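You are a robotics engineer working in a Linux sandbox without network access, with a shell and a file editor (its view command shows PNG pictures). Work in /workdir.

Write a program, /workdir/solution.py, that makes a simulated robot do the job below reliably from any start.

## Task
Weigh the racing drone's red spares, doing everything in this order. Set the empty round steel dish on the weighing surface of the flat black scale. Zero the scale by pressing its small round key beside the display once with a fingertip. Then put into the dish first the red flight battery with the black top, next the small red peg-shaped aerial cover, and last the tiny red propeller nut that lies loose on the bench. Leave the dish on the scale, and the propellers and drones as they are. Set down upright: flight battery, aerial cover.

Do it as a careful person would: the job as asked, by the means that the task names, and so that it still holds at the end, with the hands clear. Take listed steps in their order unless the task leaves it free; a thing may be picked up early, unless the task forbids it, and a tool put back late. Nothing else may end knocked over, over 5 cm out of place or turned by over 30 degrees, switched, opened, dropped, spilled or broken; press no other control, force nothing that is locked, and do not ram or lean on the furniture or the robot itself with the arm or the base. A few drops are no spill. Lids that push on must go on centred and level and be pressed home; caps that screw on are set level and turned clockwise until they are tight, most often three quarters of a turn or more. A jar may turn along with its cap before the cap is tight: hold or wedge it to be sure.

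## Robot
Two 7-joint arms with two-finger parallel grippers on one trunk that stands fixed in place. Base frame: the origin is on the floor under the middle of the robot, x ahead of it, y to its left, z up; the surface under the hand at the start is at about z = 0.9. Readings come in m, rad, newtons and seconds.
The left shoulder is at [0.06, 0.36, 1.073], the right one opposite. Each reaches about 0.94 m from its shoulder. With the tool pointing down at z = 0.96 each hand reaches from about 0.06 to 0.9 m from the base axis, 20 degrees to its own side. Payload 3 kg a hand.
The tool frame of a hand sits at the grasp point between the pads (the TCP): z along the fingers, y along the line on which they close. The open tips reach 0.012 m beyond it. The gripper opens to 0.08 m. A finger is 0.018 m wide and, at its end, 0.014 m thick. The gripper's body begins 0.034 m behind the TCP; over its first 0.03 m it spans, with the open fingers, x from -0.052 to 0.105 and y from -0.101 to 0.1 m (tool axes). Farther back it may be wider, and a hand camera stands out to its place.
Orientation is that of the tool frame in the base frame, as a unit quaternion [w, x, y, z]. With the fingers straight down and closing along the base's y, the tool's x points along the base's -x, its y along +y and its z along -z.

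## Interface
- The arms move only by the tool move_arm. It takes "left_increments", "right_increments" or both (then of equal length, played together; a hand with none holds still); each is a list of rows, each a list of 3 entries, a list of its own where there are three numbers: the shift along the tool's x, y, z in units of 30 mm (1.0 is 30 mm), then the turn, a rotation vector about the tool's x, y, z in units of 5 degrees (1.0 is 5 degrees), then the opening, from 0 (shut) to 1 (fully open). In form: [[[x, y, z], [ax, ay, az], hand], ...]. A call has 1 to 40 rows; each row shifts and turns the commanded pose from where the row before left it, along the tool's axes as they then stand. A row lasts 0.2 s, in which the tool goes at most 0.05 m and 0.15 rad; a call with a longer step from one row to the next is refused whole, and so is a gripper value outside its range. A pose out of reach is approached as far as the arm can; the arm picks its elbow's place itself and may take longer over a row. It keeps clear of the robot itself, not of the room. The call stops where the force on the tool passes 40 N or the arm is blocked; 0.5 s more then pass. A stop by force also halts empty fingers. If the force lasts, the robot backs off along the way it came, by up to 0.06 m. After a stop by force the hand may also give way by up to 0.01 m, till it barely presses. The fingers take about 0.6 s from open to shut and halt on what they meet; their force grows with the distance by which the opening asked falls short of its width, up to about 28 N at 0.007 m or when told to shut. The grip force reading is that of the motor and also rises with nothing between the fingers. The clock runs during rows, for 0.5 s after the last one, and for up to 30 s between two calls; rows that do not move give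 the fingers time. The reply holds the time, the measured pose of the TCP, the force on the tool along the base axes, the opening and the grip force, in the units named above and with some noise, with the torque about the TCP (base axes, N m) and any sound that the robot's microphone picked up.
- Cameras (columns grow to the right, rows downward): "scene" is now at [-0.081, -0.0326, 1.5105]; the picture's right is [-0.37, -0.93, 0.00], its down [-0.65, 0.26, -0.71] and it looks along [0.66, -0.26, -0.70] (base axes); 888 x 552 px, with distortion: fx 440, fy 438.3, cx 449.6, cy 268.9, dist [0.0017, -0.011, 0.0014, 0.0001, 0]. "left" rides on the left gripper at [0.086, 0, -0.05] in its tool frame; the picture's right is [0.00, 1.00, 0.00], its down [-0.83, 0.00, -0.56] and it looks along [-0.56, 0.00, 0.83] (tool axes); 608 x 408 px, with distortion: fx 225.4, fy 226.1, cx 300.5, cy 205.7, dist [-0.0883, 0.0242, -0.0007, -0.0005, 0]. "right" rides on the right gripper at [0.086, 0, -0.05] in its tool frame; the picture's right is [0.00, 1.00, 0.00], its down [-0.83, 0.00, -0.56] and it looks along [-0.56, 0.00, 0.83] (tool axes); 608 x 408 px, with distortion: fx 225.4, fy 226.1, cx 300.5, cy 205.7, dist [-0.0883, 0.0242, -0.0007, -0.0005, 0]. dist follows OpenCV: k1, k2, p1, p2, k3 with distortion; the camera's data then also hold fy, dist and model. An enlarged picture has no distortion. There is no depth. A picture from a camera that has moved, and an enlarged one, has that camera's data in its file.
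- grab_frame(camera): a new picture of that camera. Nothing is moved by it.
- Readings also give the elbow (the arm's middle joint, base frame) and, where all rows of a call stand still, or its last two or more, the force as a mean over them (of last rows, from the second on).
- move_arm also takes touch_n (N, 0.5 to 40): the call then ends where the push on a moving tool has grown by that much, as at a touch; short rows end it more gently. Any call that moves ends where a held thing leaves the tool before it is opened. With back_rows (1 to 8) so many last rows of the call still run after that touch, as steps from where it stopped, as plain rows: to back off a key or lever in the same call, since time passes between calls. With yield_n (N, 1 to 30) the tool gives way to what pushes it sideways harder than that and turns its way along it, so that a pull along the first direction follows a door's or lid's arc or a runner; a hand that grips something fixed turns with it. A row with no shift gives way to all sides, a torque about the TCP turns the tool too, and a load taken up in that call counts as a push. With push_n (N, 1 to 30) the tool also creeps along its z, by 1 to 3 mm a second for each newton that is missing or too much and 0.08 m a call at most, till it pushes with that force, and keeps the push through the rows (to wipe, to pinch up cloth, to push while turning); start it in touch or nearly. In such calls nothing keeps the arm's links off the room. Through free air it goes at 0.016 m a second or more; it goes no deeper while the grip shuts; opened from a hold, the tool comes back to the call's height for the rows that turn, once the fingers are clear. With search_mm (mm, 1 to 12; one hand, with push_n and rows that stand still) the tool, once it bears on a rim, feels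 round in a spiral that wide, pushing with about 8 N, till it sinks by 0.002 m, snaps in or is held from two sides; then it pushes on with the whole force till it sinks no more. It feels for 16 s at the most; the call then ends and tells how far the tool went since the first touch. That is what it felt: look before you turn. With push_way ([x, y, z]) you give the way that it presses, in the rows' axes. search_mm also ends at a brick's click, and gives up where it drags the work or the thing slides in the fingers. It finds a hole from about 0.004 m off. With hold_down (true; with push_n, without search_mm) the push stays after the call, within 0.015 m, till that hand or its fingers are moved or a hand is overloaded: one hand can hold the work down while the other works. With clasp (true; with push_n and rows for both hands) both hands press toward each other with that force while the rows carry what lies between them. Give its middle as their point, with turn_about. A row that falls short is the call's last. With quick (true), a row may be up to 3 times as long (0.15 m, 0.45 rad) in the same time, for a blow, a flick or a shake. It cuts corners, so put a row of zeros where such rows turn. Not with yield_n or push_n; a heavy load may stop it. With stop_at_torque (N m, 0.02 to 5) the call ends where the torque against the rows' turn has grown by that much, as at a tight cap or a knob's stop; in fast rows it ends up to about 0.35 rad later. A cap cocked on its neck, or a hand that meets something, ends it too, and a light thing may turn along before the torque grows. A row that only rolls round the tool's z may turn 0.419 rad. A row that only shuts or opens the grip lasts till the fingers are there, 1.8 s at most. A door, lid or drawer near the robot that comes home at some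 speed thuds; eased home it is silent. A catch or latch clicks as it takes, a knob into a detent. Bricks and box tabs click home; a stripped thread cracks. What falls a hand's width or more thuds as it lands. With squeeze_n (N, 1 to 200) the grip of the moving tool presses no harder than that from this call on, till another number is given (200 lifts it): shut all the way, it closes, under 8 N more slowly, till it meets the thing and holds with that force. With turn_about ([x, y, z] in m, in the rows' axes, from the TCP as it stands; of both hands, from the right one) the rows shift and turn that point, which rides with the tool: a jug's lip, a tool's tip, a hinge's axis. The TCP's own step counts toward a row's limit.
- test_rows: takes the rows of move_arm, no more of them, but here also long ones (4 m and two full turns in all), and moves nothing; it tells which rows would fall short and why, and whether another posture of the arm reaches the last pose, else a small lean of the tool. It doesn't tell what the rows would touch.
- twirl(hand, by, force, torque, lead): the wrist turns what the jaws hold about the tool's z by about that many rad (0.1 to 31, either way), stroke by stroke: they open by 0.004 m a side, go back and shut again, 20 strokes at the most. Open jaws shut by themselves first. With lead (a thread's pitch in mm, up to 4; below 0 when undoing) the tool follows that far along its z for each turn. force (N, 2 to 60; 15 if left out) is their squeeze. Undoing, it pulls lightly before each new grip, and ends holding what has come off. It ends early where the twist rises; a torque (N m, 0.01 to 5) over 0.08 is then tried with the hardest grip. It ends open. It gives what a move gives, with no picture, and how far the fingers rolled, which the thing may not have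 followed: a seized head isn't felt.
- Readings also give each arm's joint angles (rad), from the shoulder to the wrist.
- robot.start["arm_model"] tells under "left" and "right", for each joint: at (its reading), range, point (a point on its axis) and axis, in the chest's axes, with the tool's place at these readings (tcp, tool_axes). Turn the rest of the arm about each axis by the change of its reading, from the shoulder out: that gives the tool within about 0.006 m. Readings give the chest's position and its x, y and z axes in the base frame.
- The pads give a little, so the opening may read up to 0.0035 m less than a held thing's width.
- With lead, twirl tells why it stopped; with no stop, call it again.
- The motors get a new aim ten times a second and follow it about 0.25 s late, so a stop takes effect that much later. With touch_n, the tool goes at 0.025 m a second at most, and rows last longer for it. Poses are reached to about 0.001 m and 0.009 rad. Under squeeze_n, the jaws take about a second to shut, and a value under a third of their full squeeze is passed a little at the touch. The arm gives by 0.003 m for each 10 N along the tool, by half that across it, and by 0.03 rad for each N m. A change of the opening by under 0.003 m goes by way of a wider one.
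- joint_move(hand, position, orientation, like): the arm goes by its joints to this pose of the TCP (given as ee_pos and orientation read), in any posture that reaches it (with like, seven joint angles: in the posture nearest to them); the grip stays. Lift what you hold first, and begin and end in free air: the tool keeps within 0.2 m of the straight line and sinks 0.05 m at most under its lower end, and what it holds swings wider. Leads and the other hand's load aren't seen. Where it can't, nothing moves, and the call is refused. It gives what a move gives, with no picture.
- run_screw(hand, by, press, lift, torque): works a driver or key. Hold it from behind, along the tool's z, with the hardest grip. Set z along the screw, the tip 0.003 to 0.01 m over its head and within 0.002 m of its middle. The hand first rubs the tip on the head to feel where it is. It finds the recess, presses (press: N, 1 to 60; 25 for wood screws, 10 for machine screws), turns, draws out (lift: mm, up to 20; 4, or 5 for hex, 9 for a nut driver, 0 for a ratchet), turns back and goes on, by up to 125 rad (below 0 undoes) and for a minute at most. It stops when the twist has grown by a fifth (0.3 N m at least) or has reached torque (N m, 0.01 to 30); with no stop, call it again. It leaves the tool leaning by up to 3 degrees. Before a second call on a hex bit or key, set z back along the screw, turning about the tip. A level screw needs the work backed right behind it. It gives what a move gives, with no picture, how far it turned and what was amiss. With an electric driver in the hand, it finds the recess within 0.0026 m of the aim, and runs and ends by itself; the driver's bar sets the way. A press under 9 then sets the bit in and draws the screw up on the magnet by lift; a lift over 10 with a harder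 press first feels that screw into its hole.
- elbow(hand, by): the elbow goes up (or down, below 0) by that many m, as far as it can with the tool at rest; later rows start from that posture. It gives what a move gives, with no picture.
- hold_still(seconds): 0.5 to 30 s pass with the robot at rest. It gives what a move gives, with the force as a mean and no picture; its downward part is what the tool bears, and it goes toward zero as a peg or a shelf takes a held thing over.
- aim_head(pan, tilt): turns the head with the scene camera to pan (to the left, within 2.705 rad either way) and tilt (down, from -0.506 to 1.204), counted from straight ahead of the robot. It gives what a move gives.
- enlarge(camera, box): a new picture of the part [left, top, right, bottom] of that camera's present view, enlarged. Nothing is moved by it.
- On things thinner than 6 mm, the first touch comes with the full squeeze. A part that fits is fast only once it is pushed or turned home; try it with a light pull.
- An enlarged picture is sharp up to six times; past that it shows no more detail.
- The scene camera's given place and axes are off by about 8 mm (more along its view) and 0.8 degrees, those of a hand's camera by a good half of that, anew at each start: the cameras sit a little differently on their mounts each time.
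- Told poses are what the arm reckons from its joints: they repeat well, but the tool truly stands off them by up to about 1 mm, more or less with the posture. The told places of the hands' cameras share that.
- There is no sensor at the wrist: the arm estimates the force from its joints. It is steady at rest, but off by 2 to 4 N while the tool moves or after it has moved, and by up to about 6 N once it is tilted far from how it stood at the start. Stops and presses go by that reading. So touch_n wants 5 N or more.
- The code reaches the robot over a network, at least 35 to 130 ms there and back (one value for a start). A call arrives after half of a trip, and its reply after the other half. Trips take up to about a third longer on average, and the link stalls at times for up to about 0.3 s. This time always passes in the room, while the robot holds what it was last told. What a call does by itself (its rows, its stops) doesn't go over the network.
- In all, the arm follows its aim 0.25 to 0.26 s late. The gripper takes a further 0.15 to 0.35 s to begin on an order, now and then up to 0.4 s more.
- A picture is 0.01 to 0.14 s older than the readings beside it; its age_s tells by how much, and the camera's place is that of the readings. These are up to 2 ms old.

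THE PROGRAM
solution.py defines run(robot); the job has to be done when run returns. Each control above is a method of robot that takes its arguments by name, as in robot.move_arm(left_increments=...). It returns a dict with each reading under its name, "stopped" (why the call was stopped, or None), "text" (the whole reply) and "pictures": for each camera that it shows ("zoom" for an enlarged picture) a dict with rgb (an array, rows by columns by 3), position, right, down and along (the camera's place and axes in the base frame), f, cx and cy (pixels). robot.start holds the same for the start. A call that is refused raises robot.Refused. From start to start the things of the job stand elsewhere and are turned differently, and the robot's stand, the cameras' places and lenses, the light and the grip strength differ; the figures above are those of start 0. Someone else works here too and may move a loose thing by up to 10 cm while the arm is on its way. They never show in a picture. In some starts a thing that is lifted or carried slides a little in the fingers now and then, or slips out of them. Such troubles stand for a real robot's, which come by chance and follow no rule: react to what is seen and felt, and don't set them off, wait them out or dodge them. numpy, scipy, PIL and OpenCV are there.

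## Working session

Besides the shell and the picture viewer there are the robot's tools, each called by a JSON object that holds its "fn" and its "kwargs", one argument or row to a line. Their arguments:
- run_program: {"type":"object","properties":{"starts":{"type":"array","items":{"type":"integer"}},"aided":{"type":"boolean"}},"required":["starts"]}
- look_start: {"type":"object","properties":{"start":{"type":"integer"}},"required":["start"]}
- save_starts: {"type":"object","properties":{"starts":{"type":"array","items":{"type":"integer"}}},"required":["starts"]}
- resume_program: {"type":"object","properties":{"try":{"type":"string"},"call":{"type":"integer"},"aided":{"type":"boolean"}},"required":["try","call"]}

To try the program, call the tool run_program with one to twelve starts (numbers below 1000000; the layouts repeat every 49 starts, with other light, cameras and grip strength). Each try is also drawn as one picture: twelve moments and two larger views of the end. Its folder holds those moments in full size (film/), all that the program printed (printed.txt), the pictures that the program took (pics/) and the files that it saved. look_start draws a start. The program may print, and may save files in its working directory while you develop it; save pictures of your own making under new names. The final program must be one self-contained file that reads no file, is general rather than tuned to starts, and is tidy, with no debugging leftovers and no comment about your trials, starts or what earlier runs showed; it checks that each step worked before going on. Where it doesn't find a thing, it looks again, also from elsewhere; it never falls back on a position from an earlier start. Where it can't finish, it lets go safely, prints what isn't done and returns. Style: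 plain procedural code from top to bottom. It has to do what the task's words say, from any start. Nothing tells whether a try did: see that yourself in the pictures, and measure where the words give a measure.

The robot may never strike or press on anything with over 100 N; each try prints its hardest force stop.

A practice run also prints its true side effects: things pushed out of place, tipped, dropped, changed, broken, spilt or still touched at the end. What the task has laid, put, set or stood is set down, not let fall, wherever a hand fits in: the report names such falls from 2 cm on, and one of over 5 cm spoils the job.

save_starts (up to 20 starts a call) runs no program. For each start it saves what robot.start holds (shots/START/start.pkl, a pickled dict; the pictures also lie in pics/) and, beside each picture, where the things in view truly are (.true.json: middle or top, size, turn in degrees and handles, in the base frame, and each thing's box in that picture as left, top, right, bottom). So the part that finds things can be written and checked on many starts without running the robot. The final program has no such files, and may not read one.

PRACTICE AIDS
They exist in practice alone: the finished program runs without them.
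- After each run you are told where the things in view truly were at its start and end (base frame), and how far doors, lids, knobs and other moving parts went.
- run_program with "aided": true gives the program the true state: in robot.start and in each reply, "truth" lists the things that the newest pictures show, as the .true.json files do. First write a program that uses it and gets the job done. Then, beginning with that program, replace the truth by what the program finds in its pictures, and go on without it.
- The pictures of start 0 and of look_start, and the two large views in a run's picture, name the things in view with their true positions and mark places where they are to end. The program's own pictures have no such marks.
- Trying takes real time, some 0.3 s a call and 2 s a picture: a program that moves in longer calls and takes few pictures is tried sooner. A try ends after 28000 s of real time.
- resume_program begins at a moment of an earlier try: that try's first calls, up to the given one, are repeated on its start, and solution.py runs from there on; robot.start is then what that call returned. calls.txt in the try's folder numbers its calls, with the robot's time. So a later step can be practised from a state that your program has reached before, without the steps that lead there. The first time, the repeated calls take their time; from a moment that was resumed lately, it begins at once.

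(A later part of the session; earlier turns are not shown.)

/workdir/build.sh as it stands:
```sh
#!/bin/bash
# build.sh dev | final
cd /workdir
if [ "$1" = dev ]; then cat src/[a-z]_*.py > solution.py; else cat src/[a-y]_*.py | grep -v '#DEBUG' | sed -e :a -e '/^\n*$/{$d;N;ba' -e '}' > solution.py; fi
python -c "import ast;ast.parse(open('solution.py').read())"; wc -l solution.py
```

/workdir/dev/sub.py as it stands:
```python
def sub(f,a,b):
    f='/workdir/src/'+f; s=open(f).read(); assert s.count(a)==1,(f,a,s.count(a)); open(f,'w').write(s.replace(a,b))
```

```bash
cd /workdir && sed -n 520,1080p solution.py
```

```text
    clutter = ndimage.minimum_filter(state['heights'], 5)[cells_of(spots)[:2]]
    spots = spots[(hints >= 0.41 * looks) & (clutter < HEIGHT[name] + 0.02)]
    if not len(spots):
        return 0, None, None
    views = sorted(views, key=lambda view: -pixels(view, spots)[2].mean())
    rests = resting_poses(name)
    axes = np.repeat([rest[0] for rest in rests], len(spots), 0)
    positions = np.vstack([spots + UP * rest[1] for rest in rests]) - axes @ (UP * HEIGHT[name] / 2)
    points, paint = state['outlines'][name]
    for count, used in ((100, views[:4]), (400, views)):
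        score = []
        for part in np.array_split(np.arange(len(axes)), len(axes) // 1500 + 1):
            sides = [(apply(axes[part].transpose(0, 2, 1), view['eye'] - positions[part]) @ SIGHTS.T).argmax(1)
                     for view in used]
            score.append(consensus([agreement(view, positions[part], axes[part], points[k, :count], paint[k, :count])
                                    for view, k in zip(used, sides)]))
        best = np.argsort(-np.concatenate(score))[:800]
        positions, axes = positions[best], axes[best]
    fits = []
    while len(positions) and len(fits) < 3:
        fits.append(refine(name, views, positions[0], axes[0], step))
        other = (norm(positions - positions[0]) > RADIUS[name]) | (abs(axes[:, 2] - axes[0, 2]).max(1) > 0.5)
        positions, axes = positions[other], axes[other]
    score, position, axes = max(fits, key=lambda fit: fit[0])
    if name == 'battery' and axes[2, 2] < 0.5:
        position, axes = plug_at_foot(views, position, axes)
    return score, position, axes


# ---------------------------------------------------------------- the shape of the arms

def beads(start, end, radius, count):
    return [(*point, radius) for point in np.linspace(start, end, count)]


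# The right arm's links (length, offset, twist) and joint ranges; the left arm is its mirror image.
LINKS = [(0, 0, 0), (0, 0, -90), (0, 0.316, 90), (0.0825, 0, 90), (-0.0825, 0.384, -90), (0, 0, 90), (0.088, 0, 90)]
RANGES = np.array([[-2.8, -1.67, -2.8, 0.15, -2.8, -0.52, -3.6], [2.8, 1.67, 2.8, 2.9, 2.8, 3.0, 2.03]])

# Spheres (x, y, z, radius) that fill the links, by the number of the link's frame; 7 is the tool's.
BULK = {
    1: beads((0, -0.08, 0), (0, -0.19, 0), 0.062, 4),
    2: beads((0, 0, -0.1), (0, 0, -0.06), 0.06, 2) + beads((0.0825, 0.02, 0), (0.0825, 0.06, 0), 0.058, 2)
    + [(0.04, 0.03, -0.035, 0.06)],
    3: beads((0, 0, 0.02), (0, 0, 0.06), 0.058, 2) + beads((-0.0825, 0.06, 0), (-0.0825, 0.1, 0), 0.058, 2)
    + [(-0.04, 0.035, 0.03, 0.06), (-0.028, 0.033, 0.04, 0.058)],
    4: beads((0, 0, -0.25), (0, 0, -0.2), 0.057, 3) + beads((0, 0.025, -0.16), (0, 0.06, -0.1), 0.048, 3)
    + beads((0, 0.08, -0.07), (0, 0.08, 0), 0.048, 3) + [(0, 0.04, 0, 0.052)],
    5: [(0, 0, -0.005, 0.052), (0.045, 0, 0, 0.05)] + beads((0.088, 0.035, 0), (0.088, -0.02, 0), 0.047, 3),
    6: [(0, 0, 0.07, 0.047), (0.035, 0.035, 0.08, 0.028), (0.05, 0.05, 0.083, 0.022)],
    7: beads((0, -0.085, -0.052), (0, 0.085, -0.052), 0.021, 12)
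    + beads((0, -0.08, -0.085), (0, 0.08, -0.085), 0.025, 8)
    + [(0.093, 0, -0.066, 0.022)] + beads((0.04, 0, -0.091), (0.07, 0, -0.079), 0.008, 3)
    + [(-0.047, y, z, 0.006) for y in (-0.012, 0.012) for z in (-0.053, -0.08)],
}
FINGER = np.array([(x, y, z) for x in (-0.008, 0.008) for z, inner, outer in (
    (0.011, 0.001, 0.014), (-0.004, 0.001, 0.016), (-0.012, 0.001, 0.024), (-0.021, 0.008, 0.033), (-0.03, 0.008, 0.04))
    for y in (inner, (inner + outer) / 2, outer)])
COMFORT = np.array([0.025] * 6 + [0.014, 0.006])    # room wanted by the links, the hand and the fingers
HAND_CAMERA = np.array([0.086, 0.0, -0.05])


def shoulder(hand):
    return np.array([0.06, 0.36 * SIDE[hand], 1.073])


def frames(hand, joints):
    """Position and axes of each link, and last of the tool, at these joint angles."""
    mirror = np.diag([1.0, -SIDE[hand], 1.0])
    angles = np.degrees(joints) * [1, 1, 1, -1, 1, -1, 1] + [0, 0, 0, 0, 0, 180, 45]
    position, axes, chain = shoulder(hand), mirror, []
    for k, (length, offset, twist) in enumerate(LINKS):
        position = position + length * axes[..., 0]
        axes = axes @ turn('XZ', twist, angles[..., k])
        position = position + offset * axes[..., 2]
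        chain.append((position, axes))
    return chain + [(position + 0.207 * axes[..., 2], axes @ spin(135) @ mirror)]


def posture(hand, position, axes, swivel):
    """Joint angles for a stance (a tool pose, and the elbow's swing inward in degrees), and if it has any."""
    def angle(start, end, about):
        return np.arctan2(dot(np.cross(start, end), about), dot(start, end))

    mirror = np.array([1.0, -SIDE[hand], 1.0])
    along, closing = axes[..., 2] * mirror, axes[..., 1] * mirror * mirror[1]
    upper, fore = np.hypot(0.316, 0.0825), np.hypot(0.384, 0.0825)
    flange = (position - shoulder(hand)) * mirror - 0.207 * along
    aside = unit(np.cross(flange, along))
    swivel = np.radians(swivel)[..., None]
    roll = 0 * swivel
    for k in range(14):     # bisect for where the wrist sits around the tool's axis
        knuckle = np.cos(roll) * np.cross(along, aside) + np.sin(roll) * aside
        wrist = flange - 0.088 * knuckle
        span, out = norm(wrist)[..., None], unit(wrist)
        inward = unit(np.cross(UP, out))
        bulge = np.cos(swivel) * np.cross(out, inward) + np.sin(swivel) * inward
        rise, fall = (np.arccos(np.clip((a * a + span * span - b * b) / (2 * a * span), -1, 1)) + np.arcsin(0.0825 / a)
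                      for a, b in ((upper, fore), (fore, upper)))
        forearm = np.cos(fall) * out - np.sin(fall) * bulge
        miss = dot(forearm, np.cross(knuckle, along))
        roll = roll + np.sign(miss) * 0.7 / 2 ** k
    arm = np.cos(rise) * out + np.sin(rise) * bulge
    elbow_axis, wrist_axis = np.cross(bulge, out), unit(np.cross(forearm, along))
    joints = np.concatenate([
        np.arctan2(arm[..., 1:2], arm[..., :1]), np.arccos(arm[..., 2:]),
        angle(unit(np.cross(UP, arm)), elbow_axis, arm), rise + fall,
        angle(elbow_axis, wrist_axis, forearm), angle(forearm, along, wrist_axis),
        (angle(wrist_axis, closing, along) + 3.927) % (2 * np.pi) - 3.927], -1)
    back = joints[..., :3] * [1, -1, 1] - np.pi * np.sign(joints[..., :3]) * [1, 0, 1]
    joints[..., :3] = np.where(abs(joints[..., 2:3]) > 2.4, back, joints[..., :3])
    return joints, ((abs(miss) < 1e-3) & (dot(forearm, knuckle) > 0.15) & (span < upper + fore - 0.0005)
                    & (joints > RANGES[0]) & (joints < RANGES[1])).all(-1)


def stance_at(hand, joints):
    """The stance that these joint angles give."""
    chain = frames(hand, joints)
    elbow, wrist = (link[0] - shoulder(hand) for link in chain[3:5])
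    leftward = unit(np.cross(UP, wrist))
    swivel = np.arctan2(dot(elbow, leftward), dot(elbow, np.cross(unit(wrist), leftward)))[..., 0]
    return (*chain[-1], -SIDE[hand] * np.degrees(swivel))


def stretched(joints):
    return joints[..., 3] < 1.25


def raised(hand, stance, height):
    """A stance that much higher: straight up, or where the arm is stretched, about the shoulder and a little back."""
    position, axes, swivel = stance
    height = np.asarray(height)[..., None]
    if not stretched(posture(hand, *stance)[0]):
        return position + UP * height, axes, swivel
    arm = position - shoulder(hand)
    lift = Rotation.from_rotvec(unit(np.cross(arm, UP)) * height / norm(arm[:2])).as_matrix()
    return shoulder(hand) + lift @ arm * (1 - 0.12 * height.clip(-0.15, 0.15)), lift @ axes, swivel


# ---------------------------------------------------------------- choosing grasps and places

def room(points, without=None):
    """Distance from points to the bench, the clutter and all things but one."""
    cells = np.moveaxis((points - CORNER) / CELL, -1, 0)
    free = ndimage.map_coordinates(state['room'], cells, order=1, mode='nearest')
    free = np.minimum(np.hypot(free, CELL * (cells[2] - CELLS[2]).clip(0)), points[..., 2] - BENCH)
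    for name in things.keys() - {without}:
        near = abs(points - middle(name)).max(-1) < RADIUS[name] + 0.11
        free[near] = np.minimum(free[near], distance_to(name, points[near]) - 0.004 * (name == 'battery'))
    return free


def clearances(hand, joints, gap, without, floor):
    """The room around each part of the arm, last the fingers, whose tips may come down to the floor."""
    chain, parts = frames(hand, joints), []
    for link, spheres in BULK.items():
        spheres = np.array(spheres)
        radii = spheres[:, 3] + arms[hand]['padding'] * (link < 5)
        parts.append((room(placed(*chain[link], spheres[:, :3]), without) - radii).min(-1))
    fingers = FINGER + [0, gap / 2, 0]
    points = placed(*chain[7], np.r_[fingers, fingers * [1, -1, 1]])
    points[..., 2] = np.maximum(points[..., 2], floor + 0.007)
    return np.stack(parts + [room(points, without).min(-1) - 0.001], -1)


def ease(hand, joints, gap, without=None, floor=BENCH, wanted=COMFORT):
    """A mark for the arm's clearance in each posture: -0.5 is touching, 1 is as wanted, spare room adds a little."""
    shares = clearances(hand, joints, gap, without, floor) / wanted
    return np.interp(shares.min(-1), (-9, 0, 0.5, 1), (-18, -0.5, 0.5, 1)) + 0.04 * ramp(shares[..., :7].min(-1), 1, 3)


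def strain(joints):
    """A cost for postures with the wrist rolled nearly to its stop, or the elbow nearly straight."""
    return 0.2 * ramp(abs(joints[..., 6] - RANGES[:, 6].mean()), 2.3, 2.8) + 0.3 * ramp(joints[..., 3], 0.72, 0.54)


def hull(name):
    """Points around a thing, in its own frame."""
    ring = RADIUS[name] * spin(np.arange(0, 360, 15))[..., 0]
    return np.vstack([0.35 * ring, 0.7 * ring] + [ring + UP * HEIGHT[name] * level for level in (0, 0.5, 1)])


def upright(name):
    return things[name][1][2, 2] > 0.9


OPENING = {'dish': 0.03, 'battery': 0.054, 'cover': 0.038, 'nut': 0.026}
GRIPPED = {'dish': (0.0015, 0.012), 'battery': (0.029, 0.044), 'cover': (0.011, 0.034), 'nut': (0.003, 0.014)}
# A load is carried as high over things as the fingers reach down along it, so that it cannot drag if it slides.
HOVER = {'dish': 0.026, 'battery': 0.016, 'cover': 0.014, 'nut': 0.014}


def grasp_stances(name, choices):
    """Stances for grasps given as (yaw, lean, bank, swivel, height of the grip, way short of the axis)."""
    position, axes = things[name]
    yaw, lean, bank, swivel, height, short = choices.T
    height = height - 0.0035 * ramp(short, 0.0045, 0.0065)      # fingers that barely reach must grip lower
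    if name == 'battery' or not upright(name):
        column, step = (0, 90) if upright(name) else (2, 180)
        skew = (yaw - np.degrees(np.arctan2(axes[1, column], axes[0, column])) + step / 2) % step - step / 2
        square = (name == 'battery') | (abs(skew) < 30)
        yaw, height = yaw - skew * square, np.where(square, height, HEIGHT[name] / 2)
    points = position + height[:, None] * axes[:, 2] + short[:, None] * spin(yaw)[..., 0]
    tool = tool_axes(yaw, lean, bank)
    if name == 'dish':      # by the sloping wall, on either side
        side = np.where(bank > 0, 1, -1)
        points = points - 0.069 * side[:, None] * (axes @ spin(yaw))[..., 1]
        tool = axes @ tool_axes(yaw, lean, 17 * side)
    tips = abs(tool[:, 2]) @ [0.009, OPENING[name] / 2 + 0.012, 0.012]
    points[:, 2] = np.maximum(points[:, 2], ground(name, middle(name))[2] + tips + 0.001)
    return points, tool, swivel


def plan_grasps(hand, name):
    """The best ways for a hand to grasp a thing, no two alike: a list of (merit, stance)."""
    lean, bank, height, short = {
        'dish': ((-15, 25), 1, (0.03, 0.034), (0, 0)),
        'battery': ((-20, 45), 0, (0.069, 0.071), (-0.007, 0.007)),
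        'cover': ((-20, 64), 12, (0.02, 0.026), (0, 0.0065)),
        'nut': ((-26, 26), 0, (0, 0), (-0.022, 0.022))}[name]
    if not upright(name):
        lean, bank, height, short = (-60, 60), 0, (0.66 * HEIGHT[name], 0.72 * HEIGHT[name]), (-0.004, 0.004)
    low, high = np.array([(-200, 200), lean, (-bank, bank), (-30, 100), height, short]).T
    plain, wanted = np.array([0, 0, 0, 0, height[0], 0]), COMFORT.clip(0.012 * (name == 'battery' and upright(name)))
    choices = rng.uniform(low, high, (12000, 6))
    choices[:600] = np.where(rng.random((600, 6)) < [0, 0.4, 0.9 * (name != 'dish'), 1, 0.5, 1], plain, choices[:600])
    for shrink in (0.06, 0.05, 0.04, 0.03, 0.02, 0.015, 0.01, 0):
        position, axes, swivel = grasp_stances(name, choices)
        joints, reached = posture(hand, position, axes, swivel)
        can_rise = abs(joints[:, 6] - RANGES[:, 6].mean()) < 2.65      # a stretched arm rolls its wrist as it rises
        usable = np.flatnonzero(reached & np.where(stretched(joints), can_rise, swivel == 0))[:2500]
        choices, position, axes, joints = choices[usable], position[usable], axes[usable], joints[usable]
        if not len(usable):
            return []
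        eye = position + apply(axes, HAND_CAMERA) + UP * 0.05
        sight = room(np.linspace(eye, middle(name) + UP * 0.015, 14, axis=1), name).min(1)
        merit = (ease(hand, joints, OPENING[name], name, ground(name, middle(name))[2], wanted)
                 - abs(choices - plain) @ [0, 0.004 if upright(name) else 0.001, 0.01, 0.001, 12, 0.3 / wanted[7]]
                 - 0.2 * ramp(sight, 0.012, 0) - 0.1 * stretched(joints) - strain(joints)
                 - (name == 'nut') * (choices[:, 1] / 21) ** 2
                 - 0.3 * (not upright(name)) * (abs(axes[..., 1] @ things[name][1][:, 2]) > 0.1)
                 - 0.1 * (name == 'battery') * abs(axes[..., 1] @ things[name][1][:, 1]))
        order = np.argsort(-merit)
        kinds = np.c_[np.arctan2(axes[:, 1, 1], axes[:, 0, 1]) // 0.5, np.round(choices[:, 1] / 10)]
        best = order[np.sort(np.unique(kinds[order], axis=0, return_index=True)[1])][:50]
        grasps = [(merit[k], (position[k], axes[k], choices[k, 3])) for k in best]
        parents = np.repeat(choices[np.r_[order[:15], best[:15]]], 30, 0)
        noise = rng.normal(size=parents.shape) * (high - low) * shrink * [0.5, 1, 4, 1, 4, 4]
        noise[parents[:, 3] == 0, 3] = 0
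        choices = np.r_[choices[best], np.clip(parents + noise, low, high)]
    return grasps


def held_as(name, stance):
    """A thing's pose in the frame of the tool."""
    position, axes = things[name]
    return (position - stance[0]) @ stance[1], stance[1].T @ axes


def plan_place(hand, name, held, grasp, goals):
    """The best of the goals (positions, axes, costs) for a thing held since that grasp: merit and stance.

    The line on which the fingers close keeps its slope.
    """
    level = abs(goals[1][:, 2] @ held[1][1] - grasp[1][2, 1]) < 0.2
    spots, turned, costs = (part[level] if level.any() else part for part in goals)
    axes = turned @ held[1].T
    position = spots - apply(axes, held[0])
    joints, reached = posture(hand, position, axes, np.zeros(len(axes)))
    usable = np.flatnonzero(reached & ~stretched(joints))
    if not len(usable):
        return -9, None
    merit = ease(hand, joints[usable], OPENING[name] - 0.004, name, ground(name, spots[0])[2]) - costs[usable]
    roll = abs(joints[usable, 6] - posture(hand, *grasp)[0][6])
    merit -= strain(joints[usable]) + 0.04 * roll + 0.03 * roll ** 2
    best = usable[merit.argmax()]
    return merit.max(), (position[best], axes[best], 0.0)


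def plan_transfer(name, grasps, goals):
    """Of grasps (merit, hand, stance), the one that best allows one of the goals: merit, hand, stance."""
    best, best_rank = (-9, None, None), -99
    for merit, hand, stance in grasps[:60]:
        if 1.3 * merit + 0.3 < best_rank + 0.03:
            break
        place = plan_place(hand, name, held_as(name, stance), stance, goals)[0]
        rank = min(merit, place) + 0.3 * (merit + place)
        if rank > best_rank and place > -9:
            best, best_rank = (min(merit, place), hand, stance), rank
    return best


def plan_touch(name, points, stroke=0, leans=(0,)):
    """The roomiest way to put shut fingertips on one of a thing's points and make a stroke: merit, hand, stance."""
    which, yaws, leans = lattice(range(len(points)), range(-180, 180, 5), leans).T
    axes, options = tool_axes(yaws, leans), []
    position = np.array(points)[which] - 0.012 * axes[..., 2] + 0.009 * np.sign(leans)[:, None] * axes[..., 0]
    for hand in SIDE:
        (above, start, end), reached = zip(*(posture(hand, position + shift, axes, 0 * yaws)
                                             for shift in (UP * 0.03, 0, stroke)))
        merit = (np.minimum(ease(hand, start, 0.0, name), ease(hand, end, 0.0, name)) - strain(start)
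                 + ease(hand, above, 0.0, name, BENCH, 1.7 * COMFORT) - 9 * ~np.all(reached, 0)
                 - 0.1 * (hand == 'left') - 0.1 * (which > 0) - 0.004 * abs(leans))
        options.append((merit.max(), hand, (position[merit.argmax()], axes[merit.argmax()], 0.0)))
    return max(options, key=lambda option: option[0])


def standing(spots, costs, step):
    """Goals for a thing upright on each of the spots, turned every way."""
    yaws = np.arange(0, 360, step)
    return np.repeat(spots, len(yaws), 0), spin(np.tile(yaws, len(spots))), np.repeat(costs, len(yaws))


def on_scale(_name):
    """Goals in the middle of the weighing surface."""
    return standing(point_of('scale', PAN)[None], [0.0], 5)


def in_dish(name):
    """Goals on a ring in the dish, well apart from what is there, and so that nothing is carried over the battery."""
    floor, outward = point_of('dish', UP * DISH_FLOOR[1]), spin(np.arange(0, 360, 15))[..., 0]
    spots = floor + {'battery': 0.031, 'cover': 0.036, 'nut': 0.038}[name] * outward
    costs, side = np.zeros(len(spots)), (name != 'battery') * unit(things[name][0] - floor)
    for other in things.keys() - {'scale', 'dish', name}:
        costs += 3 * ramp(distance_to(other, spots + UP * 0.002) - RADIUS[name], 0.012, 0)
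        side -= 0.7 * unit(things[other][0] - floor)
    costs += 0.3 * (1 - outward @ unit(side))
    return standing(spots[costs < 1], costs[costs < 1], 10)


def open_spots(name):
    """The widest stretches of bare bench near a thing, and their costs."""
    spots = bench_cells()[::3, ::3].reshape(-1, 3)
    width = ndimage.distance_transform_edt(state['bare'] & (state['heights'] == 0), CELL)[::3, ::3].ravel()
    for other in things.keys() - {name}:
        width = np.minimum(width, distance_to(other, spots + UP * 0.005) - 0.01)
    costs = (ramp(width, 0.07, 0.02) + 0.5 * norm(spots - middle(name))
             + 3 * (norm(spots - shoulder('right')) - 0.6).clip(0))
    chosen = []
    while len(chosen) < 28:
        apart = [norm(spots - spots[k]) > 0.05 for k in chosen]
        chosen.append(np.where(np.all(apart, 0), costs, 99).argmin())
    return spots[chosen], costs[chosen] - costs.min()


def room_to_raise(name, spots, axes):
    """How easily a hand could lean in from the top end of a thing that lies so, as it must to stand it up."""
    yaws, best = np.degrees(np.arctan2(axes[:, 1, 2], axes[:, 0, 2])), -1
    for hand, (about, lean) in itertools.product(SIDE, ((0, 50), (180, -22))):
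        joints, reached = posture(hand, spots + UP * 0.016, tool_axes(yaws + about, lean), 0 * yaws)
        best = np.maximum(best, ease(hand, joints, OPENING[name], name) - strain(joints) - 9 * ~reached)
    return best


def on_bench(name):
    """Goals on the open bench. A lying thing is stood up there, or else laid so that this gets easier.

    The hand has no room to turn the cover all the way, but from a tilt it settles on its wide flange.
    """
    spots, turned, costs = standing(*open_spots(name), 15)
    if upright(name):
        return spots, turned, costs
    axes, goals = things[name][1], []
    lying = np.degrees(np.arccos(axes[2, 2]))
    tilts = [(18, 0), (24, 0.1), (30, 0.3)] if name == 'cover' else [(0, 0)]
    for tilt, cost in tilts + [(lying, 1.2 + 0.2 * state['set_aside'].count(name))]:
        tilted = Rotation.from_rotvec(unit(np.cross(axes[:, 2], UP)) * (lying - tilt), degrees=True).as_matrix() @ axes
        foot = tilted[:, 2] * [-1, -1, 0] * HEIGHT[name] / 2 + UP * RADIUS[name] * np.sin(np.radians(tilt))
        if tilt == lying:
            cost = cost - 0.5 * room_to_raise(name, spots, turned @ tilted)
        goals.append((spots + turned @ foot, turned @ tilted, costs + cost))
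    return [np.concatenate(part) for part in zip(*goals)]


# ---------------------------------------------------------------- moving

def command(control, **arguments):
    """Call a control that gives readings, and keep them; gives why it stopped early, if it did."""
    state['readings'] = getattr(state['robot'], control)(**arguments)
    stopped = state['readings']['stopped'] or ''
    if 'left the tool' in stopped:
        state['readings'] = state['robot'].hold_still(seconds=1.0)      # till the empty fingers have shut
    state['bumps'] += 'passed its limit' in stopped
    for hand in SIDE:
        if 'on something outside' in stopped and f'{hand} hand' in stopped and 'room' in state:
            keep_off(hand)
    return stopped


def keep_off(hand):
    """An arm has met something where the map shows room: from now on it counts as that much thicker."""
    spare = clearances(hand, reading(hand, 'joint angles'), 0.0, None, BENCH)[:4].min()
    arms[hand]['padding'] = min(arms[hand]['padding'] + max(spare, 0), 0.03)


def reading(hand, what):
    return np.array(state['readings'][f'{hand}_{what}'])


def stance_of(hand):
    axes = Rotation.from_quat(np.roll(reading(hand, 'orientation'), -1)).as_matrix()
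    return reading(hand, 'ee_pos'), axes, arms[hand]['swivel']


def arrived(hand, stance):
    return norm(stance_of(hand)[0] - stance[0]) < 0.004


def gripping(hand, name):
    least, most = GRIPPED[name]
    return least < reading(hand, 'finger_gap') < most


def still_held(hand):
    """Note where the load is now, if there is one, and tell if the fingers still have it."""
    if arms[hand]['load']:
        name, (position, axes) = arms[hand]['load']
        tool, tool_turn, _ = stance_of(hand)
        things[name] = (tool + tool_turn @ position, tool_turn @ axes)
        if not gripping(hand, name):
            print(f'The {name} slipped from the fingers.')
            arms[hand]['load'] = None
            set_gap(hand, float(reading(hand, 'finger_gap')) + 0.008)       # in case they still pinch a tip of it
    return arms[hand]['load'] is not None


def send_rows(hand, rows, **options):
    """Play rows of (shift in m, turn in rad), both in the tool's axes."""
    rows = [[(shift / 0.03).tolist(), (np.degrees(twist) / 5).tolist(), arms[hand]['gap'] / 0.08]
            for shift, twist in rows]
    for first in range(0, len(rows), 40):
        stopped = command('move_arm', **{f'{hand}_increments': rows[first:first + 40]}, **options)
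        if stopped:
            return stopped
    return None


def follow(hand, poses, step=0.025, **options):
    """Move the tool through poses in straight lines, by at most step a row."""
    rows, (position, axes, _) = [], stance_of(hand)
    for target, target_axes in poses:
        twist = Rotation.from_matrix(axes.T @ target_axes).as_rotvec()
        count = int(max(norm(target - position) / step, norm(twist) / 0.12)) + 1
        for _ in range(count):
            rows.append(((target - position) @ axes / count, twist / count))
            axes = axes @ Rotation.from_rotvec(twist / count).as_matrix()
        position = target
    return send_rows(hand, rows, **options)


def set_gap(hand, gap, **options):
    arms[hand]['gap'] = gap
    send_rows(hand, [(np.zeros(3), np.zeros(3))] * 2, **options)


def swing(hand, postures):
    """Go through postures joint by joint, which keeps the elbow where it was planned; stop if it is not there."""
    for joints in np.clip(postures, *RANGES):
        position, axes, arms[hand]['swivel'] = stance_at(hand, joints)
        like = joints - arms[hand]['drift']
        try:
            stopped = command('joint_move', hand=hand, position=position.tolist(), like=like.tolist(),
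                              orientation=np.roll(Rotation.from_matrix(axes).as_quat(), 1).tolist())
            arms[hand]['drift'] = np.clip(reading(hand, 'joint angles') - like, -0.2, 0.2)
        except state['robot'].Refused:
            stopped = follow(hand, [(position, axes)], 0.015)
        swivel = stance_at(hand, reading(hand, 'joint angles'))[2]
        if stopped or abs(swivel - arms[hand]['swivel']) > 25:
            arms[hand].update(swivel=swivel, drift=0.0)
            return stopped or 'the elbow strayed'
    return None


def untwist(hand):
    """Where the arm has wound itself up so that a joint move would swing wide, unwind it high over the bench."""
    stance = stance_of(hand)
    halfway = (posture(hand, *stance)[0] + reading(hand, 'joint angles')) / 2
    if norm(frames(hand, halfway)[-1][0] - stance[0]) > 0.015:
        high = raised(hand, stance, max(1.28 - stance[0][2], 0))
        follow(hand, [high[:2]])
        swing(hand, [posture(hand, *high)[0]])


def shift_to(hand, stance, step=0.02, **options):
    """A short move to a stance, with nothing in the way."""
    joints, reached = posture(hand, *stance)
    here = stance_of(hand)
    arms[hand]['swivel'] = stance[2]
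    if reached and stretched(joints) and (norm(stance[0] - here[0]) > 0.06 or abs(stance[2]) > 20):
        start, known = posture(hand, *here)
        start = start if known else reading(hand, 'joint angles')
        return swing(hand, np.linspace(start, joints, int(norm(stance[0] - here[0]) / (2.5 * step)) + 2)[1:])
    return follow(hand, [stance[:2]], step, **options)


def between(corners, step):
    """Postures along the lines that join these ones, no joint turning by more than step at a time."""
    return np.vstack([corners[0]] + [np.linspace(start, end, int(abs(end - start).max() / step) + 2)[1:]
                                     for start, end in zip(corners, corners[1:])])


def load_room(hand, joints):
    """The room around the load in each posture, as a share of what is wanted."""
    name, held = arms[hand]['load']
    points = placed(*frames(hand, joints)[-1], placed(*held, hull(name)))
    return room(points - UP * (HOVER[name] - 0.014), name).min(-1) / 0.014


def level_ways(hand, start, end):
    """Ways (cost, postures) straight from one stance to another on which a load is not tilted more than it must be.

    The tool turns about the vertical, evenly or else late.
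    """
    change, along = end[1] @ start[1].T, np.linspace(0, 1, 40)
    yaw, ways = Rotation.from_matrix(change).as_euler('ZXY', degrees=True)[0], []
    tilt = Rotation.from_matrix(spin(-yaw) @ change).as_rotvec()
    for whole, lateness in itertools.product((yaw, yaw - 360 * np.sign(yaw)), (1, 2, 4)):
        share = along ** lateness
        axes = spin(whole * share) @ Rotation.from_rotvec(share[:, None] * tilt).as_matrix() @ start[1]
        joints, reached = posture(hand, np.linspace(start[0], end[0], 40), axes, start[2] + share * (end[2] - start[2]))
        steps = abs(np.diff(joints, axis=0)).max(1)
        if reached[1:-1].all() and steps.max() < 0.5 and len(ways) < 2:
            knots = np.flatnonzero(np.diff(np.r_[0, steps.clip(0.02).cumsum()] // 0.1))
            ways.append((0.01 * lateness, joints[np.unique(np.r_[0, knots, 39])]))
    return ways


def joint_ways(hand, start, end):
    """Ways (cost, postures) by the joints from one stance to another; a stretched arm may draw back on the way."""
    first, last = posture(hand, *start)[0], posture(hand, *end)[0]
    ways = [(0, [first, last])]
    for (position, axes, swivel), joints in ((start, first), (end, last)):
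        back, reached = posture(hand, position - 0.1 * unit((position - shoulder(hand)) * [1, 1, 0]), axes, swivel)
        if reached and stretched(joints):
            ways.append((0.02, [first, back, last]))
    return ways


def route(hand, goal):
    """The postures of the lowest clear way from above where the tool is to above a stance.

    The arm's links need no more room than they have at either end.
    """
    ends, gap = (stance_of(hand), goal), float(reading(hand, 'finger_gap'))
    name = arms[hand]['load'] and arms[hand]['load'][0]
    lowest, wanted, options = min(end[0][2] for end in ends), COMFORT.copy(), []
    for end in ends:
        wanted[:4] = clearances(hand, posture(hand, *end)[0], gap, name, BENCH)[:4].clip(0.006, wanted[:4])
    for level in np.arange(lowest, 1.36, 0.012):
        above = [raised(hand, end, max(level - end[0][2], 0)) for end in ends]
        ways = level_ways(hand, *above) if name else []
        for cost, corners in ways + [(cost + 0.25 * bool(ways), corners) for cost, corners in joint_ways(hand, *above)]:
            path = between(corners, 0.05)
            share = ease(hand, path, gap, name, BENCH, wanted).min()
            if name:
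                share = min(share, load_room(hand, path).min())
            options.append((share - 1.5 * level - cost, corners))
        merit, corners = max(options, key=lambda option: option[0])
        if merit > 0.99 - 1.5 * level:
            break
    return skim(hand, between(corners, 0.15), lowest, wanted) if name else between(corners, 0.3)
```

```bash
cd /workdir && sed -n 1080,1620p solution.py
```

```text
    return skim(hand, between(corners, 0.15), lowest, wanted) if name else between(corners, 0.3)


def skim(hand, knots, lowest, wanted):
    """Let a way down till the load just clears what is under it, so that it has little way to fall."""
    gap, name = float(reading(hand, 'finger_gap')), arms[hand]['load'][0]
    drops, floors = np.arange(0, 0.3, 0.003), np.full(len(knots), lowest)
    for k in range(len(knots) - 1):
        for joints in np.linspace(knots[k], knots[k + 1], 6):
            stance = stance_at(hand, joints)
            column, reached = posture(hand, *raised(hand, stance, -drops))
            share = ease(hand, column, gap, name, BENCH, wanted)
            clear = (reached >= reached[0]) & (share >= min(share[0], 0.8)) & (load_room(hand, column) > 1)
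            floors[k:k + 2] = floors[k:k + 2].clip(stance[0][2] - (drops * clear.cumprod()).max())
    stances = [stance_at(hand, joints) for joints in knots]
    return np.array([posture(hand, *raised(hand, stance, min(floor - stance[0][2], 0)))[0]
                     for stance, floor in zip(stances, floors)])


def glide(hand, poses):
    """Go through poses in rows. These let the elbow sag, so it is raised at the outset and where the tool leans far."""
    arms[hand]['swivel'] = 0.0
    halts = sorted([k for k, (_, axes) in enumerate(poses) if k and axes[2, 2] > -0.85][::-3])
    for start, end in zip([0] + halts, halts + [len(poses)]):
        if abs(stance_at(hand, reading(hand, 'joint angles'))[2]) > (15 if start else 25):
            command('elbow', hand=hand, by=0.2)
        if follow(hand, poses[start:end], 0.018 if arms[hand]['load'] else 0.035):
            break


def pass_along(hand, path, goal):
    """Go through postures and on to a stance: by the joints as long as the elbow's place matters, then in rows."""
    stances = [stance_at(hand, joints) for joints in path]
    tight = [stretched(joints) or abs(stance[2]) > 10 for joints, stance in zip(path, stances)]
    count = len(np.trim_zeros(tight, 'b'))
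    if count and (shift_to(hand, stances[0]) or swing(hand, path[1:count])):
        return
    if count == len(path):
        shift_to(hand, goal)
    else:
        glide(hand, [stance[:2] for stance in stances[count:] + [goal]])


def travel(hand, goal):
    """Take a hand, and what it holds, over everything in its way to a stance. Tells if both got there."""
    loaded, bumps = arms[hand]['load'] is not None, state['bumps']
    for _ in range(3):
        if not loaded and (stretched(posture(hand, *goal)[0]) or abs(reading(hand, 'joint angles')[0]) > 1.7):
            untwist(hand)
        pass_along(hand, route(hand, goal), goal)
        if (loaded and not still_held(hand)) or state['bumps'] > bumps:
            return False
        if arrived(hand, goal):
            return True
    return False


def waiting(hand):
    """The stance, high at its side, in which a hand is out of the way."""
    return np.array([0.42, 0.45 * SIDE[hand], 1.33]), tool_axes(-50 * SIDE[hand]), 0.0


def park(hand):
    if not arms[hand]['parked']:
        travel(hand, waiting(hand))
        arms[hand]['parked'] = True


def engage(hand):
    """One hand works at a time; the other one waits."""
    park('left' if hand == 'right' else 'right')
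    arms[hand]['parked'] = False


# ---------------------------------------------------------------- looking

def snap(camera, box=None):
    if camera in SIDE:
        command('hold_still', seconds=0.5)
    if box:
        picture = state['robot'].enlarge(camera=camera, box=box)['pictures']['zoom']
    else:
        picture = state['robot'].grab_frame(camera=camera)['pictures'][camera]
    view = make_view(camera, picture)
    if camera in SIDE:
        mask_fingers(view, *stance_of(camera)[:2], reading(camera, 'finger_gap'))
    if gains:
        classify(view)
    return view


def snap_head(point):
    """An enlarged picture from the head around a point."""
    size = np.array(state['head']['seen'].shape[::-1])
    corner = np.clip(project(state['head'], point) - size / 4.4, 0, size - size / 2.2 - 1)
    return snap('scene', np.r_[corner, corner + size / 2.2].astype(int).tolist())


# Where each hand stops to look on its flight over the bench.
LOOKOUTS = {
    'left': [(x, y, 1.24) for x, y in ((0.33, 0.3), (0.37, 0.2), (0.47, 0.25), (0.5, 0.13),
                                       (0.6, 0.17), (0.66, 0.08), (0.75, 0.1))],
    'right': [(x, y, 1.19) for x, y in ((0.32, -0.32), (0.34, -0.24), (0.42, -0.28), (0.47, -0.2), (0.57, -0.24),
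                                        (0.6, -0.13), (0.68, -0.14), (0.72, -0.05), (0.78, -0.1))],
}
# The least score of a fit on the bench, and on the scale, against which dark things stand out less.
FOUND = {'scale': (0.5, 0.5), 'dish': (0.48, 0.48), 'battery': (0.58, 0.54), 'cover': (0.6, 0.55), 'nut': (0.45, 0.45)}


def fly_over(shift):
    """Pairs of views side by side, taken by each hand at its lookouts moved by a shift."""
    views = []
    for hand, lookouts in LOOKOUTS.items():
        for k, lookout in enumerate(np.add(lookouts, shift)):
            axes = tool_axes((30 - 216 * k / (len(lookouts) - 1)) * SIDE[hand], 15 if k % 2 else 30)
            for aside in (-0.02, 0.02):
                follow(hand, [(lookout + aside * axes[:, 1], axes)], 0.04)
                views.append(snap(hand))
        follow(hand, [waiting(hand)[:2]], 0.04)
    return views


def survey():
    """Fly both hands over the bench, calibrate the cameras, map the clutter and find the things."""
    command('aim_head', pan=-0.1, tilt=0.75)
    for hand in SIDE:
        position, axes, _ = stance_of(hand)
        follow(hand, [(position * [1, 1, 0] + UP * 1.28, axes), (waiting(hand)[0], tool_axes(0))], 0.04)
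        arms[hand]['gap'] = 0.004
    state['head'] = snap('scene')
    overviews = [state['head'], snap_head(np.array([0.55, -0.08, BENCH]))]
    views = fly_over(0)
    calibrate(overviews + views)
    for camera in mounts:
        gains[camera] = white_balance([view for view in overviews + views if view['camera'] == camera])
    for view in overviews + views:
        classify(view)
    map_heights(views)
    centre = np.array([0.62, 0.0, BENCH])
    for name in HEIGHT:
        if not accept(name, locate(name, overviews + views[::2], centre, 0.45)):
            again = [snap('scene')] + fly_over((-0.04, 0, 0.01))[1::2]
            if not accept(name, locate(name, again, centre, 0.55), 0.8):
                raise RuntimeError(f'the {name} is nowhere to be seen')
    map_clutter()


def accept(name, fit, strictness=1.0):
    """Take a fit as the thing's pose if it is good enough."""
    good = fit[0] > 0 and fit[0] > strictness * FOUND[name][int(ground(name, fit[1])[2] > BENCH)]
    if good:
        things[name] = fit[1:]
    return good


def look_over(point, yaw, height=0.19):
    """A view down on a point from a free hand, with the tool turned as near to that yaw as it can be."""
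    yaws, leans, backs, rises = lattice(range(-180, 180, 20), (15, 35), (0, 0.06, 0.12), (0, 0.05, 0.1, 0.16)).T
    axes, options = tool_axes(yaws, leans), []
    for hand in SIDE:
        eye = point - backs[:, None] * unit((point - shoulder(hand)) * [1, 1, 0]) + UP * (height + rises[:, None])
        position = eye - apply(axes, HAND_CAMERA) - 0.05 * spin(yaws)[..., 0]
        joints, reached = posture(hand, position, axes, 0 * yaws)
        merit = (3 * ease(hand, joints, 0.04) + 0.5 * np.cos(np.radians(yaws - yaw)) - 4 * backs - 4 * rises
                 + 20 * (room(position) - 0.06).clip(max=0) - 0.5 * arms[hand]['parked']
                 - 0.5 * stretched(joints) - 3 * strain(joints) - 9 * ~reached)
        options.append((merit.max(), hand, (position[merit.argmax()], axes[merit.argmax()], 0.0)))
    _, hand, stance = max(options, key=lambda option: option[0])
    engage(hand)
    travel(hand, stance)
    return snap(hand)


def views_around(point, height=0.19):
    """Views down on a point from three sides, and one from the head."""
    return [look_over(point, yaw if point[1] < 0.15 else -yaw, height) for yaw in (170, 90, 10)] + [snap_head(point)]


def peer_under_scale():
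    """Look at a slant under each edge of the scale, where the nut can roll. Tells if it is there."""
    centre, axes = things['scale']
    for outward in sorted(np.r_[axes.T[:2], -axes.T[:2]], key=lambda way: way @ (centre - middle('nut'))):
        yaw = np.degrees(np.arctan2(outward[1], outward[0]))
        views = [look_over(centre + 0.21 * outward, yaw + aside, 0.15) for aside in (-90, 90)]
        if accept('nut', locate('nut', views, centre + 0.08 * outward, 0.12)):
            return True
    return False


def search(name):
    """Find a thing that may have moved: first around where it was, then all over the bench."""
    last = ground(name, middle(name))
    around = [np.array([x, y, BENCH]) for x in (0.4, 0.6, 0.8) for y in (-0.25, -0.05, 0.15)]
    for point in [last] + sorted(around, key=lambda spot: norm(spot - last)):
        if accept(name, locate(name, [mask_load(name, view) for view in views_around(point)], point, 0.18)):
            return
        if name == 'nut' and point is last and peer_under_scale():
            return
    raise RuntimeError(f'the {name} is nowhere to be seen')


# ---------------------------------------------------------------- picking and placing

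def all_grasps(name):
    """Both hands' grasps as (merit, hand, stance), the best first; those like one that failed count for less."""
    grasps = []
    for hand in SIDE:
        for merit, stance in plan_grasps(hand, name):
            failures = sum(norm(stance[0] - position) < 0.01 and np.trace(stance[1].T @ axes) > 2.85
                           for position, axes, _ in state['failed'])
            merit = max(merit - 0.15 * failures, min(merit, 0))
            grasps.append((merit - 0.1 * failures - 0.1 * (hand == 'left'), hand, stance))
    if not grasps:
        raise RuntimeError(f'the {name} is out of reach')
    return sorted(grasps, key=lambda grasp: -grasp[0])


def pick(hand, name, stance, confirmed):
    """Come down on a thing, looking at it on the way, grip it and lift it. Tells if that worked.

    Unless its place has just been confirmed, the hand turns back where it does not see the thing.
    """
    engage(hand)
    arms[hand]['gap'] = OPENING[name]
    over = {'dish': 0.05, 'battery': 0.045, 'cover': 0.032, 'nut': 0.02}[name]
    if not travel(hand, raised(hand, stance, over + 0.05)):
        return False
    for height in (over, 0):
        fit = refine(name, [snap(hand)], *things[name], 0.003)
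        shift = fit[1] - things[name][0]
        if norm(shift) < 0.008 and accept(name, fit, 0.75):
            stance = (stance[0] + shift, *stance[1:])
        elif not confirmed:
            return False
        shift_to(hand, raised(hand, stance, height), 0.005, touch_n=9)
        if stance_of(hand)[0][2] > stance[0][2] + height + 0.01:
            break
    if arrived(hand, stance):
        if name == 'nut':
            feel_down(hand)
        set_gap(hand, 0.0, squeeze_n=14 if name in ('cover', 'nut') else 200)
    if arms[hand]['gap'] or not gripping(hand, name):
        set_gap(hand, OPENING[name])
        shift_to(hand, raised(hand, stance_of(hand), over))
        return False
    position, axes = held_as(name, stance_of(hand))
    if name != 'dish':
        position[1] -= (position - axes[:, 2] * (position @ axes[:, 2]))[1]     # the fingers centre it
    arms[hand]['load'] = (name, (position, axes))
    draw_out(hand, name)
    shift_to(hand, raised(hand, stance_of(hand), HOVER[name] + 0.005), 0.008)
    return still_held(hand)


def feel_down(hand):
    """Lower the fingertips onto what the flat nut lies on, and slide them around it.

    The scale's edge would tip under the touch. Where the nut has rolled under that edge, the scale is eased aside.
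    """
    position, axes, _ = stance_of(hand)
    if abs(things['nut'][0][2] - BENCH - HEIGHT['scale']) > 0.005:
        follow(hand, [(position - UP * 0.006, axes)], 0.001, touch_n=5)
        position = stance_of(hand)[0] + UP * 0.0003
    way = (middle('nut') - position) * [1, 1, 0]
    way *= norm(way) > 0.003
    follow(hand, [(position, axes), (position + way, axes)], 0.002)
    if distance_to('scale', middle('nut')) < 0.02:
        for name in things.keys() - {'nut'}:
            if middle(name)[2] > middle('nut')[2]:
                things[name] = (things[name][0] + 0.7 * way, things[name][1])


def draw_out(hand, name):
    """Slide the load out from under whatever overhangs it, such as a propeller's blade."""
    position, axes, swivel = stance_of(hand)
    far, yaws = lattice(np.linspace(0, 1, 12), range(0, 360, 20)).T
    shifts = (0.025 + 1.4 * RADIUS[name]) * far[:, None] * spin(yaws)[..., 0]
    points = point_of(name, hull(name)) + UP * 0.015
    if room(points + UP * 0.02, name).min() < 0.008:
        joints, reached = posture(hand, position + shifts, axes, np.full(len(shifts), swivel))
        merit = (ramp(room(points + shifts[:, None], name).min(1), 0, 0.014)
                 + ease(hand, joints, OPENING[name], name) - 0.4 * far - 9 * ~reached)
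        shift = shifts[merit.argmax()]
        for share in (0, 1):
            shift_to(hand, (position + share * shift + UP * 0.002, axes, swivel), 0.005)


def lower(hand):
    """Lower the load till it touches. Tells if that was low enough for it to be borne."""
    name = arms[hand]['load'][0]
    for _ in range(4):
        position, axes, _ = stance_of(hand)
        drop = point_of(name, hull(name))[:, 2].min() - ground(name, middle(name))[2]
        touched = follow(hand, [(position - UP * (max(drop, 0) + 0.008), axes)], 0.002, touch_n=6)
        if not still_held(hand):
            break
        if touched and position[2] - stance_of(hand)[0][2] > drop - HOVER[name]:
            return True
    return False


def let_go(hand):
    """Open the fingers, at first only a little, and rise clear of the load."""
    name = arms[hand]['load'][0]
    set_gap(hand, float(reading(hand, 'finger_gap')) + 0.006)
    set_gap(hand, OPENING[name] - 0.004)
    arms[hand]['load'] = None
    axes = things[name][1]
    things[name] = (ground(name, middle(name)), spin(np.degrees(np.arctan2(axes[1, 0], axes[0, 0]))))
    shift_to(hand, raised(hand, stance_of(hand), 0.08), 0.01)


def watch_dish(views):
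    """Note it if these views show that the dish has been moved, along with what is in it."""
    fit = locate('dish', views, things['dish'][0], 0.11)
    shift, contents = fit[1] - things['dish'][0], [name for name in SPARES if in_place(name)]
    if norm(shift) > 0.01 and accept('dish', fit):
        for name in contents:
            things[name] = (things[name][0] + shift, things[name][1])


def put(hand, goals):
    """Set the load down on the best of the goals, or else on the bench. Tells if it was held to the end."""
    name, held = arms[hand]['load']
    if goals is in_dish:
        watch_dish([snap_head(middle('dish'))])
    for places in (goals, on_bench):
        stance = plan_place(hand, name, held, stance_of(hand), places(name))[1]
        borne = stance and travel(hand, raised(hand, stance, HOVER[name] + 0.005)) and lower(hand)
        if not still_held(hand):
            return False
        if borne:
            break
    let_go(hand)
    return True


def touch(hand, stance, force):
    """Bring the shut fingertips down to a stance and on till they feel that force. Tells if the hand got there."""
    engage(hand)
    arms[hand]['gap'] = 0.0
    if not travel(hand, raised(hand, stance, 0.06)):
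        return False
    shift_to(hand, raised(hand, stance, 0.012))
    follow(hand, [(stance[0] - UP * 0.006, stance[1])], 0.002, touch_n=force)
    return True


def graspable(name, **poses):
    """The merit of the best grasp of a thing, supposing that some things had these poses."""
    actual = dict(things)
    things.update(poses)
    best = max((merit for hand in SIDE for merit, _ in plan_grasps(hand, name)), default=-9)
    things.update(actual)
    return best


def plan_nudge(name):
    """The stroke over free ground after which a lying thing is easiest to grasp: merit, hand, stance, stroke."""
    position, axes = things[name]
    top = 2 * middle(name) - ground(name, middle(name))
    tops = [top + offset * axes[:, 2] for offset in ((0, -0.02, 0.02) if name == 'battery' else (0,))]
    points, options = point_of(name, hull(name)) * [1, 1, 0] + top * UP, [(-9, None, None, None)]
    for length, yaw in lattice((0.025, 0.055), range(0, 360, 40)):
        stroke = length * spin(yaw)[:, 0]
        free = room(np.linspace(points, points + stroke, 8), name).clip(max=0.004).mean(1)
        if free.min() > free[0] - 0.0001:
            merit, hand, stance = plan_touch(name, tops - 0.005 * unit(stroke), stroke, (0, -20, 20, 40))
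            if merit > 0.3:
                merit = 0.3 * merit - 4 * length + graspable(name, **{name: (position + stroke, axes)})
                options.append((merit, hand, stance, stroke))
    return max(options, key=lambda option: option[0])


def nudge(name):
    """Draw a thing that lies in a tight spot into the open, with the fingertips on its top. Tells if it could."""
    _, hand, stance, stroke = plan_nudge(name)
    if hand is None or not touch(hand, stance, 5):
        return False
    position, axes, _ = stance_of(hand)
    press = -0.0012 * UP
    follow(hand, [(position + shift, axes) for shift in (press, stroke + press, stroke + 0.004 * UP)], 0.002)
    shift_to(hand, raised(hand, stance_of(hand), 0.06))
    search(name)
    return True


def look_at_scale():
    """Find the scale and what is on it anew, after the hand has met something where it expected nothing."""
    for name in things:
        if name == 'scale' or things[name][0][2] > BENCH + 0.01:
            search(name)
    state['bumps'] = 0


def transfer(name, goals, confirmed):
    """One attempt at moving a thing to a goal, or to a better place for a new grasp; then look at it."""
    grasps = all_grasps(name)
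    goals = goals if upright(name) else on_bench
    merit, hand, stance = plan_transfer(name, grasps, goals(name))
    awkward = merit < min(grasps[0][0] - 0.15, -1 if name in state['set_aside'] else 0.3)
    if awkward and goals is not on_bench:
        goals = on_bench
        merit, hand, stance = plan_transfer(name, grasps, goals(name))
    if hand is None or clearances(hand, posture(hand, *stance)[0], OPENING[name], name, BENCH)[:7].min() < -0.008:
        raise RuntimeError(f'there is no room to grasp the {name}')
    done = pick(hand, name, stance, confirmed) and put(hand, goals)
    if not done:
        state['failed'].append(stance)
    elif goals is on_bench:
        state['set_aside'].append(name)
    if not (done and accept(name, locate(name, [snap(hand)], things[name][0], 0.018)) and upright(name)):
        search(name)
    if state['bumps']:
        look_at_scale()
    return done


def in_place(name):
    """Whether a thing, as last seen, is where the job wants it."""
    if name == 'dish':
        return norm(things[name][0] - point_of('scale', PAN)) < 0.014
    inside = norm(things[name][0] - point_of('dish', UP * DISH_FLOOR[1])) < DISH_FLOOR[0] - RADIUS[name] / 2
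    return inside and upright(name)


def bring(name, goals):
    """Move a thing to one of the goals. If it falls there, it is taken up again and set down."""
    confirmed, fallen_in = False, 0
    for _ in range(16):
        before = middle(name)
        done = transfer(name, goals, confirmed)
        there = (done and upright(name)) if goals is on_bench else in_place(name)
        fallen_in = fallen_in + 1 if there else 0
        if there and (done or fallen_in > 3):
            return
        confirmed = norm(middle(name) - before) < 0.005
        for stuck in (confirmed and not done, False, False):
            if upright(name) or not (stuck or graspable(name) < -0.4) or not nudge(name):
                break
    raise RuntimeError(f'the {name} does not get to its place')


def cut_off(name):
    """Whether the dish and the battery, once on the scale, would be in the arm's way, or add to a tight reach."""
    now, actual = graspable(name), dict(things)
    for other, goals in (('dish', on_scale), ('battery', in_dish)):
        spots, axes, costs = goals(other)
        things[other] = (spots[costs.argmin()], axes[0])
    later = graspable(name)
    things.update(actual)
    return later < max(now - 0.15, -0.6)


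# ---------------------------------------------------------------- the scale

def read_display():
    """Look at the display: how long its writing is, or None if it is not where it should be."""
    view = look_over(point_of('scale', DISPLAY), 150)
    step = 0.0005
    across, along = np.arange(-0.018, 0.018, step), np.arange(-0.036, 0.036, step)
    row, column, _ = pixels(view, point_of('scale', DISPLAY + lattice(across, along, [0])))
    colour = balanced(view)[row, column].reshape(len(across), -1, 3)
    r, g, b = cv2.split(cv2.GaussianBlur(colour, (0, 0), 2))
    green = ndimage.binary_opening((g > r + 1) & (g > b + 3), iterations=2)
    rows, columns = (np.flatnonzero(green.mean(axis) > 0.45) for axis in (1, 0))
    if len(rows) < 20 or len(columns) < 40:
        return None
    ink = colour[..., 1] < 0.75 * ndimage.grey_closing(colour[..., 1], 11)
    ink = ndimage.binary_opening(ink[rows[0] + 6:rows[-1] - 5, columns[0] + 6:columns[-1] - 5])
    written = np.flatnonzero(ink.sum(0) > 2)
    return np.ptp(written) * step if len(written) else None


def press_key():
    """Press the zero key. Tells if it clicked."""
    _, hand, stance = plan_touch('scale', [point_of('scale', KEY)])
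    clicked = touch(hand, stance, 7) and 'click' in state['readings']['text']
    shift_to(hand, raised(hand, stance_of(hand), 0.06))
    return clicked


def zero_scale():
    """Press the key with the dish in its place; a press that took is never repeated."""
    for _ in range(4):
        before = read_display()
        if before is None:
            search('scale')
        if not in_place('dish'):
            bring('dish', on_scale)
            continue
        clicked = press_key()
        after = read_display()
        if after and after < ZERO_WRITING:
            return
        if clicked:
            print('The key clicked, but zero could not be read on the display.')
            return
    raise RuntimeError('the zero key does not respond')


# ---------------------------------------------------------------- the job

def check_result():
    """Look into the dish from three sides, and put back what has left its place."""
    views = views_around(things['dish'][0], 0.22)
    watch_dish(views)
    for name in SPARES:
        if not (accept(name, locate(name, views, things[name][0], 0.02), 0.85) and in_place(name)):
            search(name)
        if not in_place(name):
            bring(name, in_dish)
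    if norm(things['dish'][0] - point_of('scale', PAN)) > 0.03:
        print('Not done: the dish has left the middle of the weighing surface.')


def run(robot):
    state.update(robot=robot, readings=robot.start, set_aside=[], failed=[], bumps=0,
                 outlines={name: outline(name, 0.35 * SIGHTS, 500) for name in ('scale', *SPARES)})
    mounts.update({camera: np.zeros(6) for camera in ('scene', 'left', 'right')})
    for hand in SIDE:
        arms[hand] = {'gap': 0.08, 'swivel': 0.0, 'drift': 0.0, 'padding': 0.0, 'load': None, 'parked': True}
    to_do = ['dish onto the scale', 'zeroing', 'battery into the dish', 'cover into the dish', 'nut into the dish']
    try:
        survey()
        if cut_off('cover'):
            bring('cover', on_bench)
        bring('dish', on_scale)
        to_do.pop(0)
        zero_scale()
        to_do.pop(0)
        for name in SPARES:
            bring(name, in_dish)
            to_do.pop(0)
        check_result()
    except (RuntimeError, robot.Refused) as trouble:
        print(f'Stopped because {trouble}. Not done: {", ".join(to_do) or "the last check"}.')
    for hand in SIDE:
        if still_held(hand):
            put(hand, on_bench)
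        park(hand)
```

```bash
cd /workdir/dev && cat sub.py && python - <<'E'
from sub import sub
sub('''"""The points, lowered onto what would bear that thing there: bench, scale or dish."""''',
    '''"""The points, lowered onto what would bear that thing there: bench, dish, or scale if they are over its rim."""''')
sub('''"""Find a thing that may have moved: first around where it was, then all over the bench."""''',
    '''"""Find a thing that may have moved: around where it was, the nut also under the scale, then all over the bench."""''')
E
cd /workdir && ./build.sh final && awk 'length>120{print FILENAME": "FNR": "length}' solution.py; cp solution.py tmp/final_059.py; rm -rf tmp/src_059; cp -r src tmp/src_059; python -m pyflakes solution.py 2>&1 | head
```

```text
def sub(f,a,b):
    f='/workdir/src/'+f; s=open(f).read(); assert s.count(a)==1,(f,a,s.count(a)); open(f,'w').write(s.replace(a,b))
1620 solution.py
python3.13: No module named pyflakesTraceback (most recent call last):
  File "<stdin>", line 2, in <module>
TypeError: sub() missing 1 required positional argument: 'b'
```

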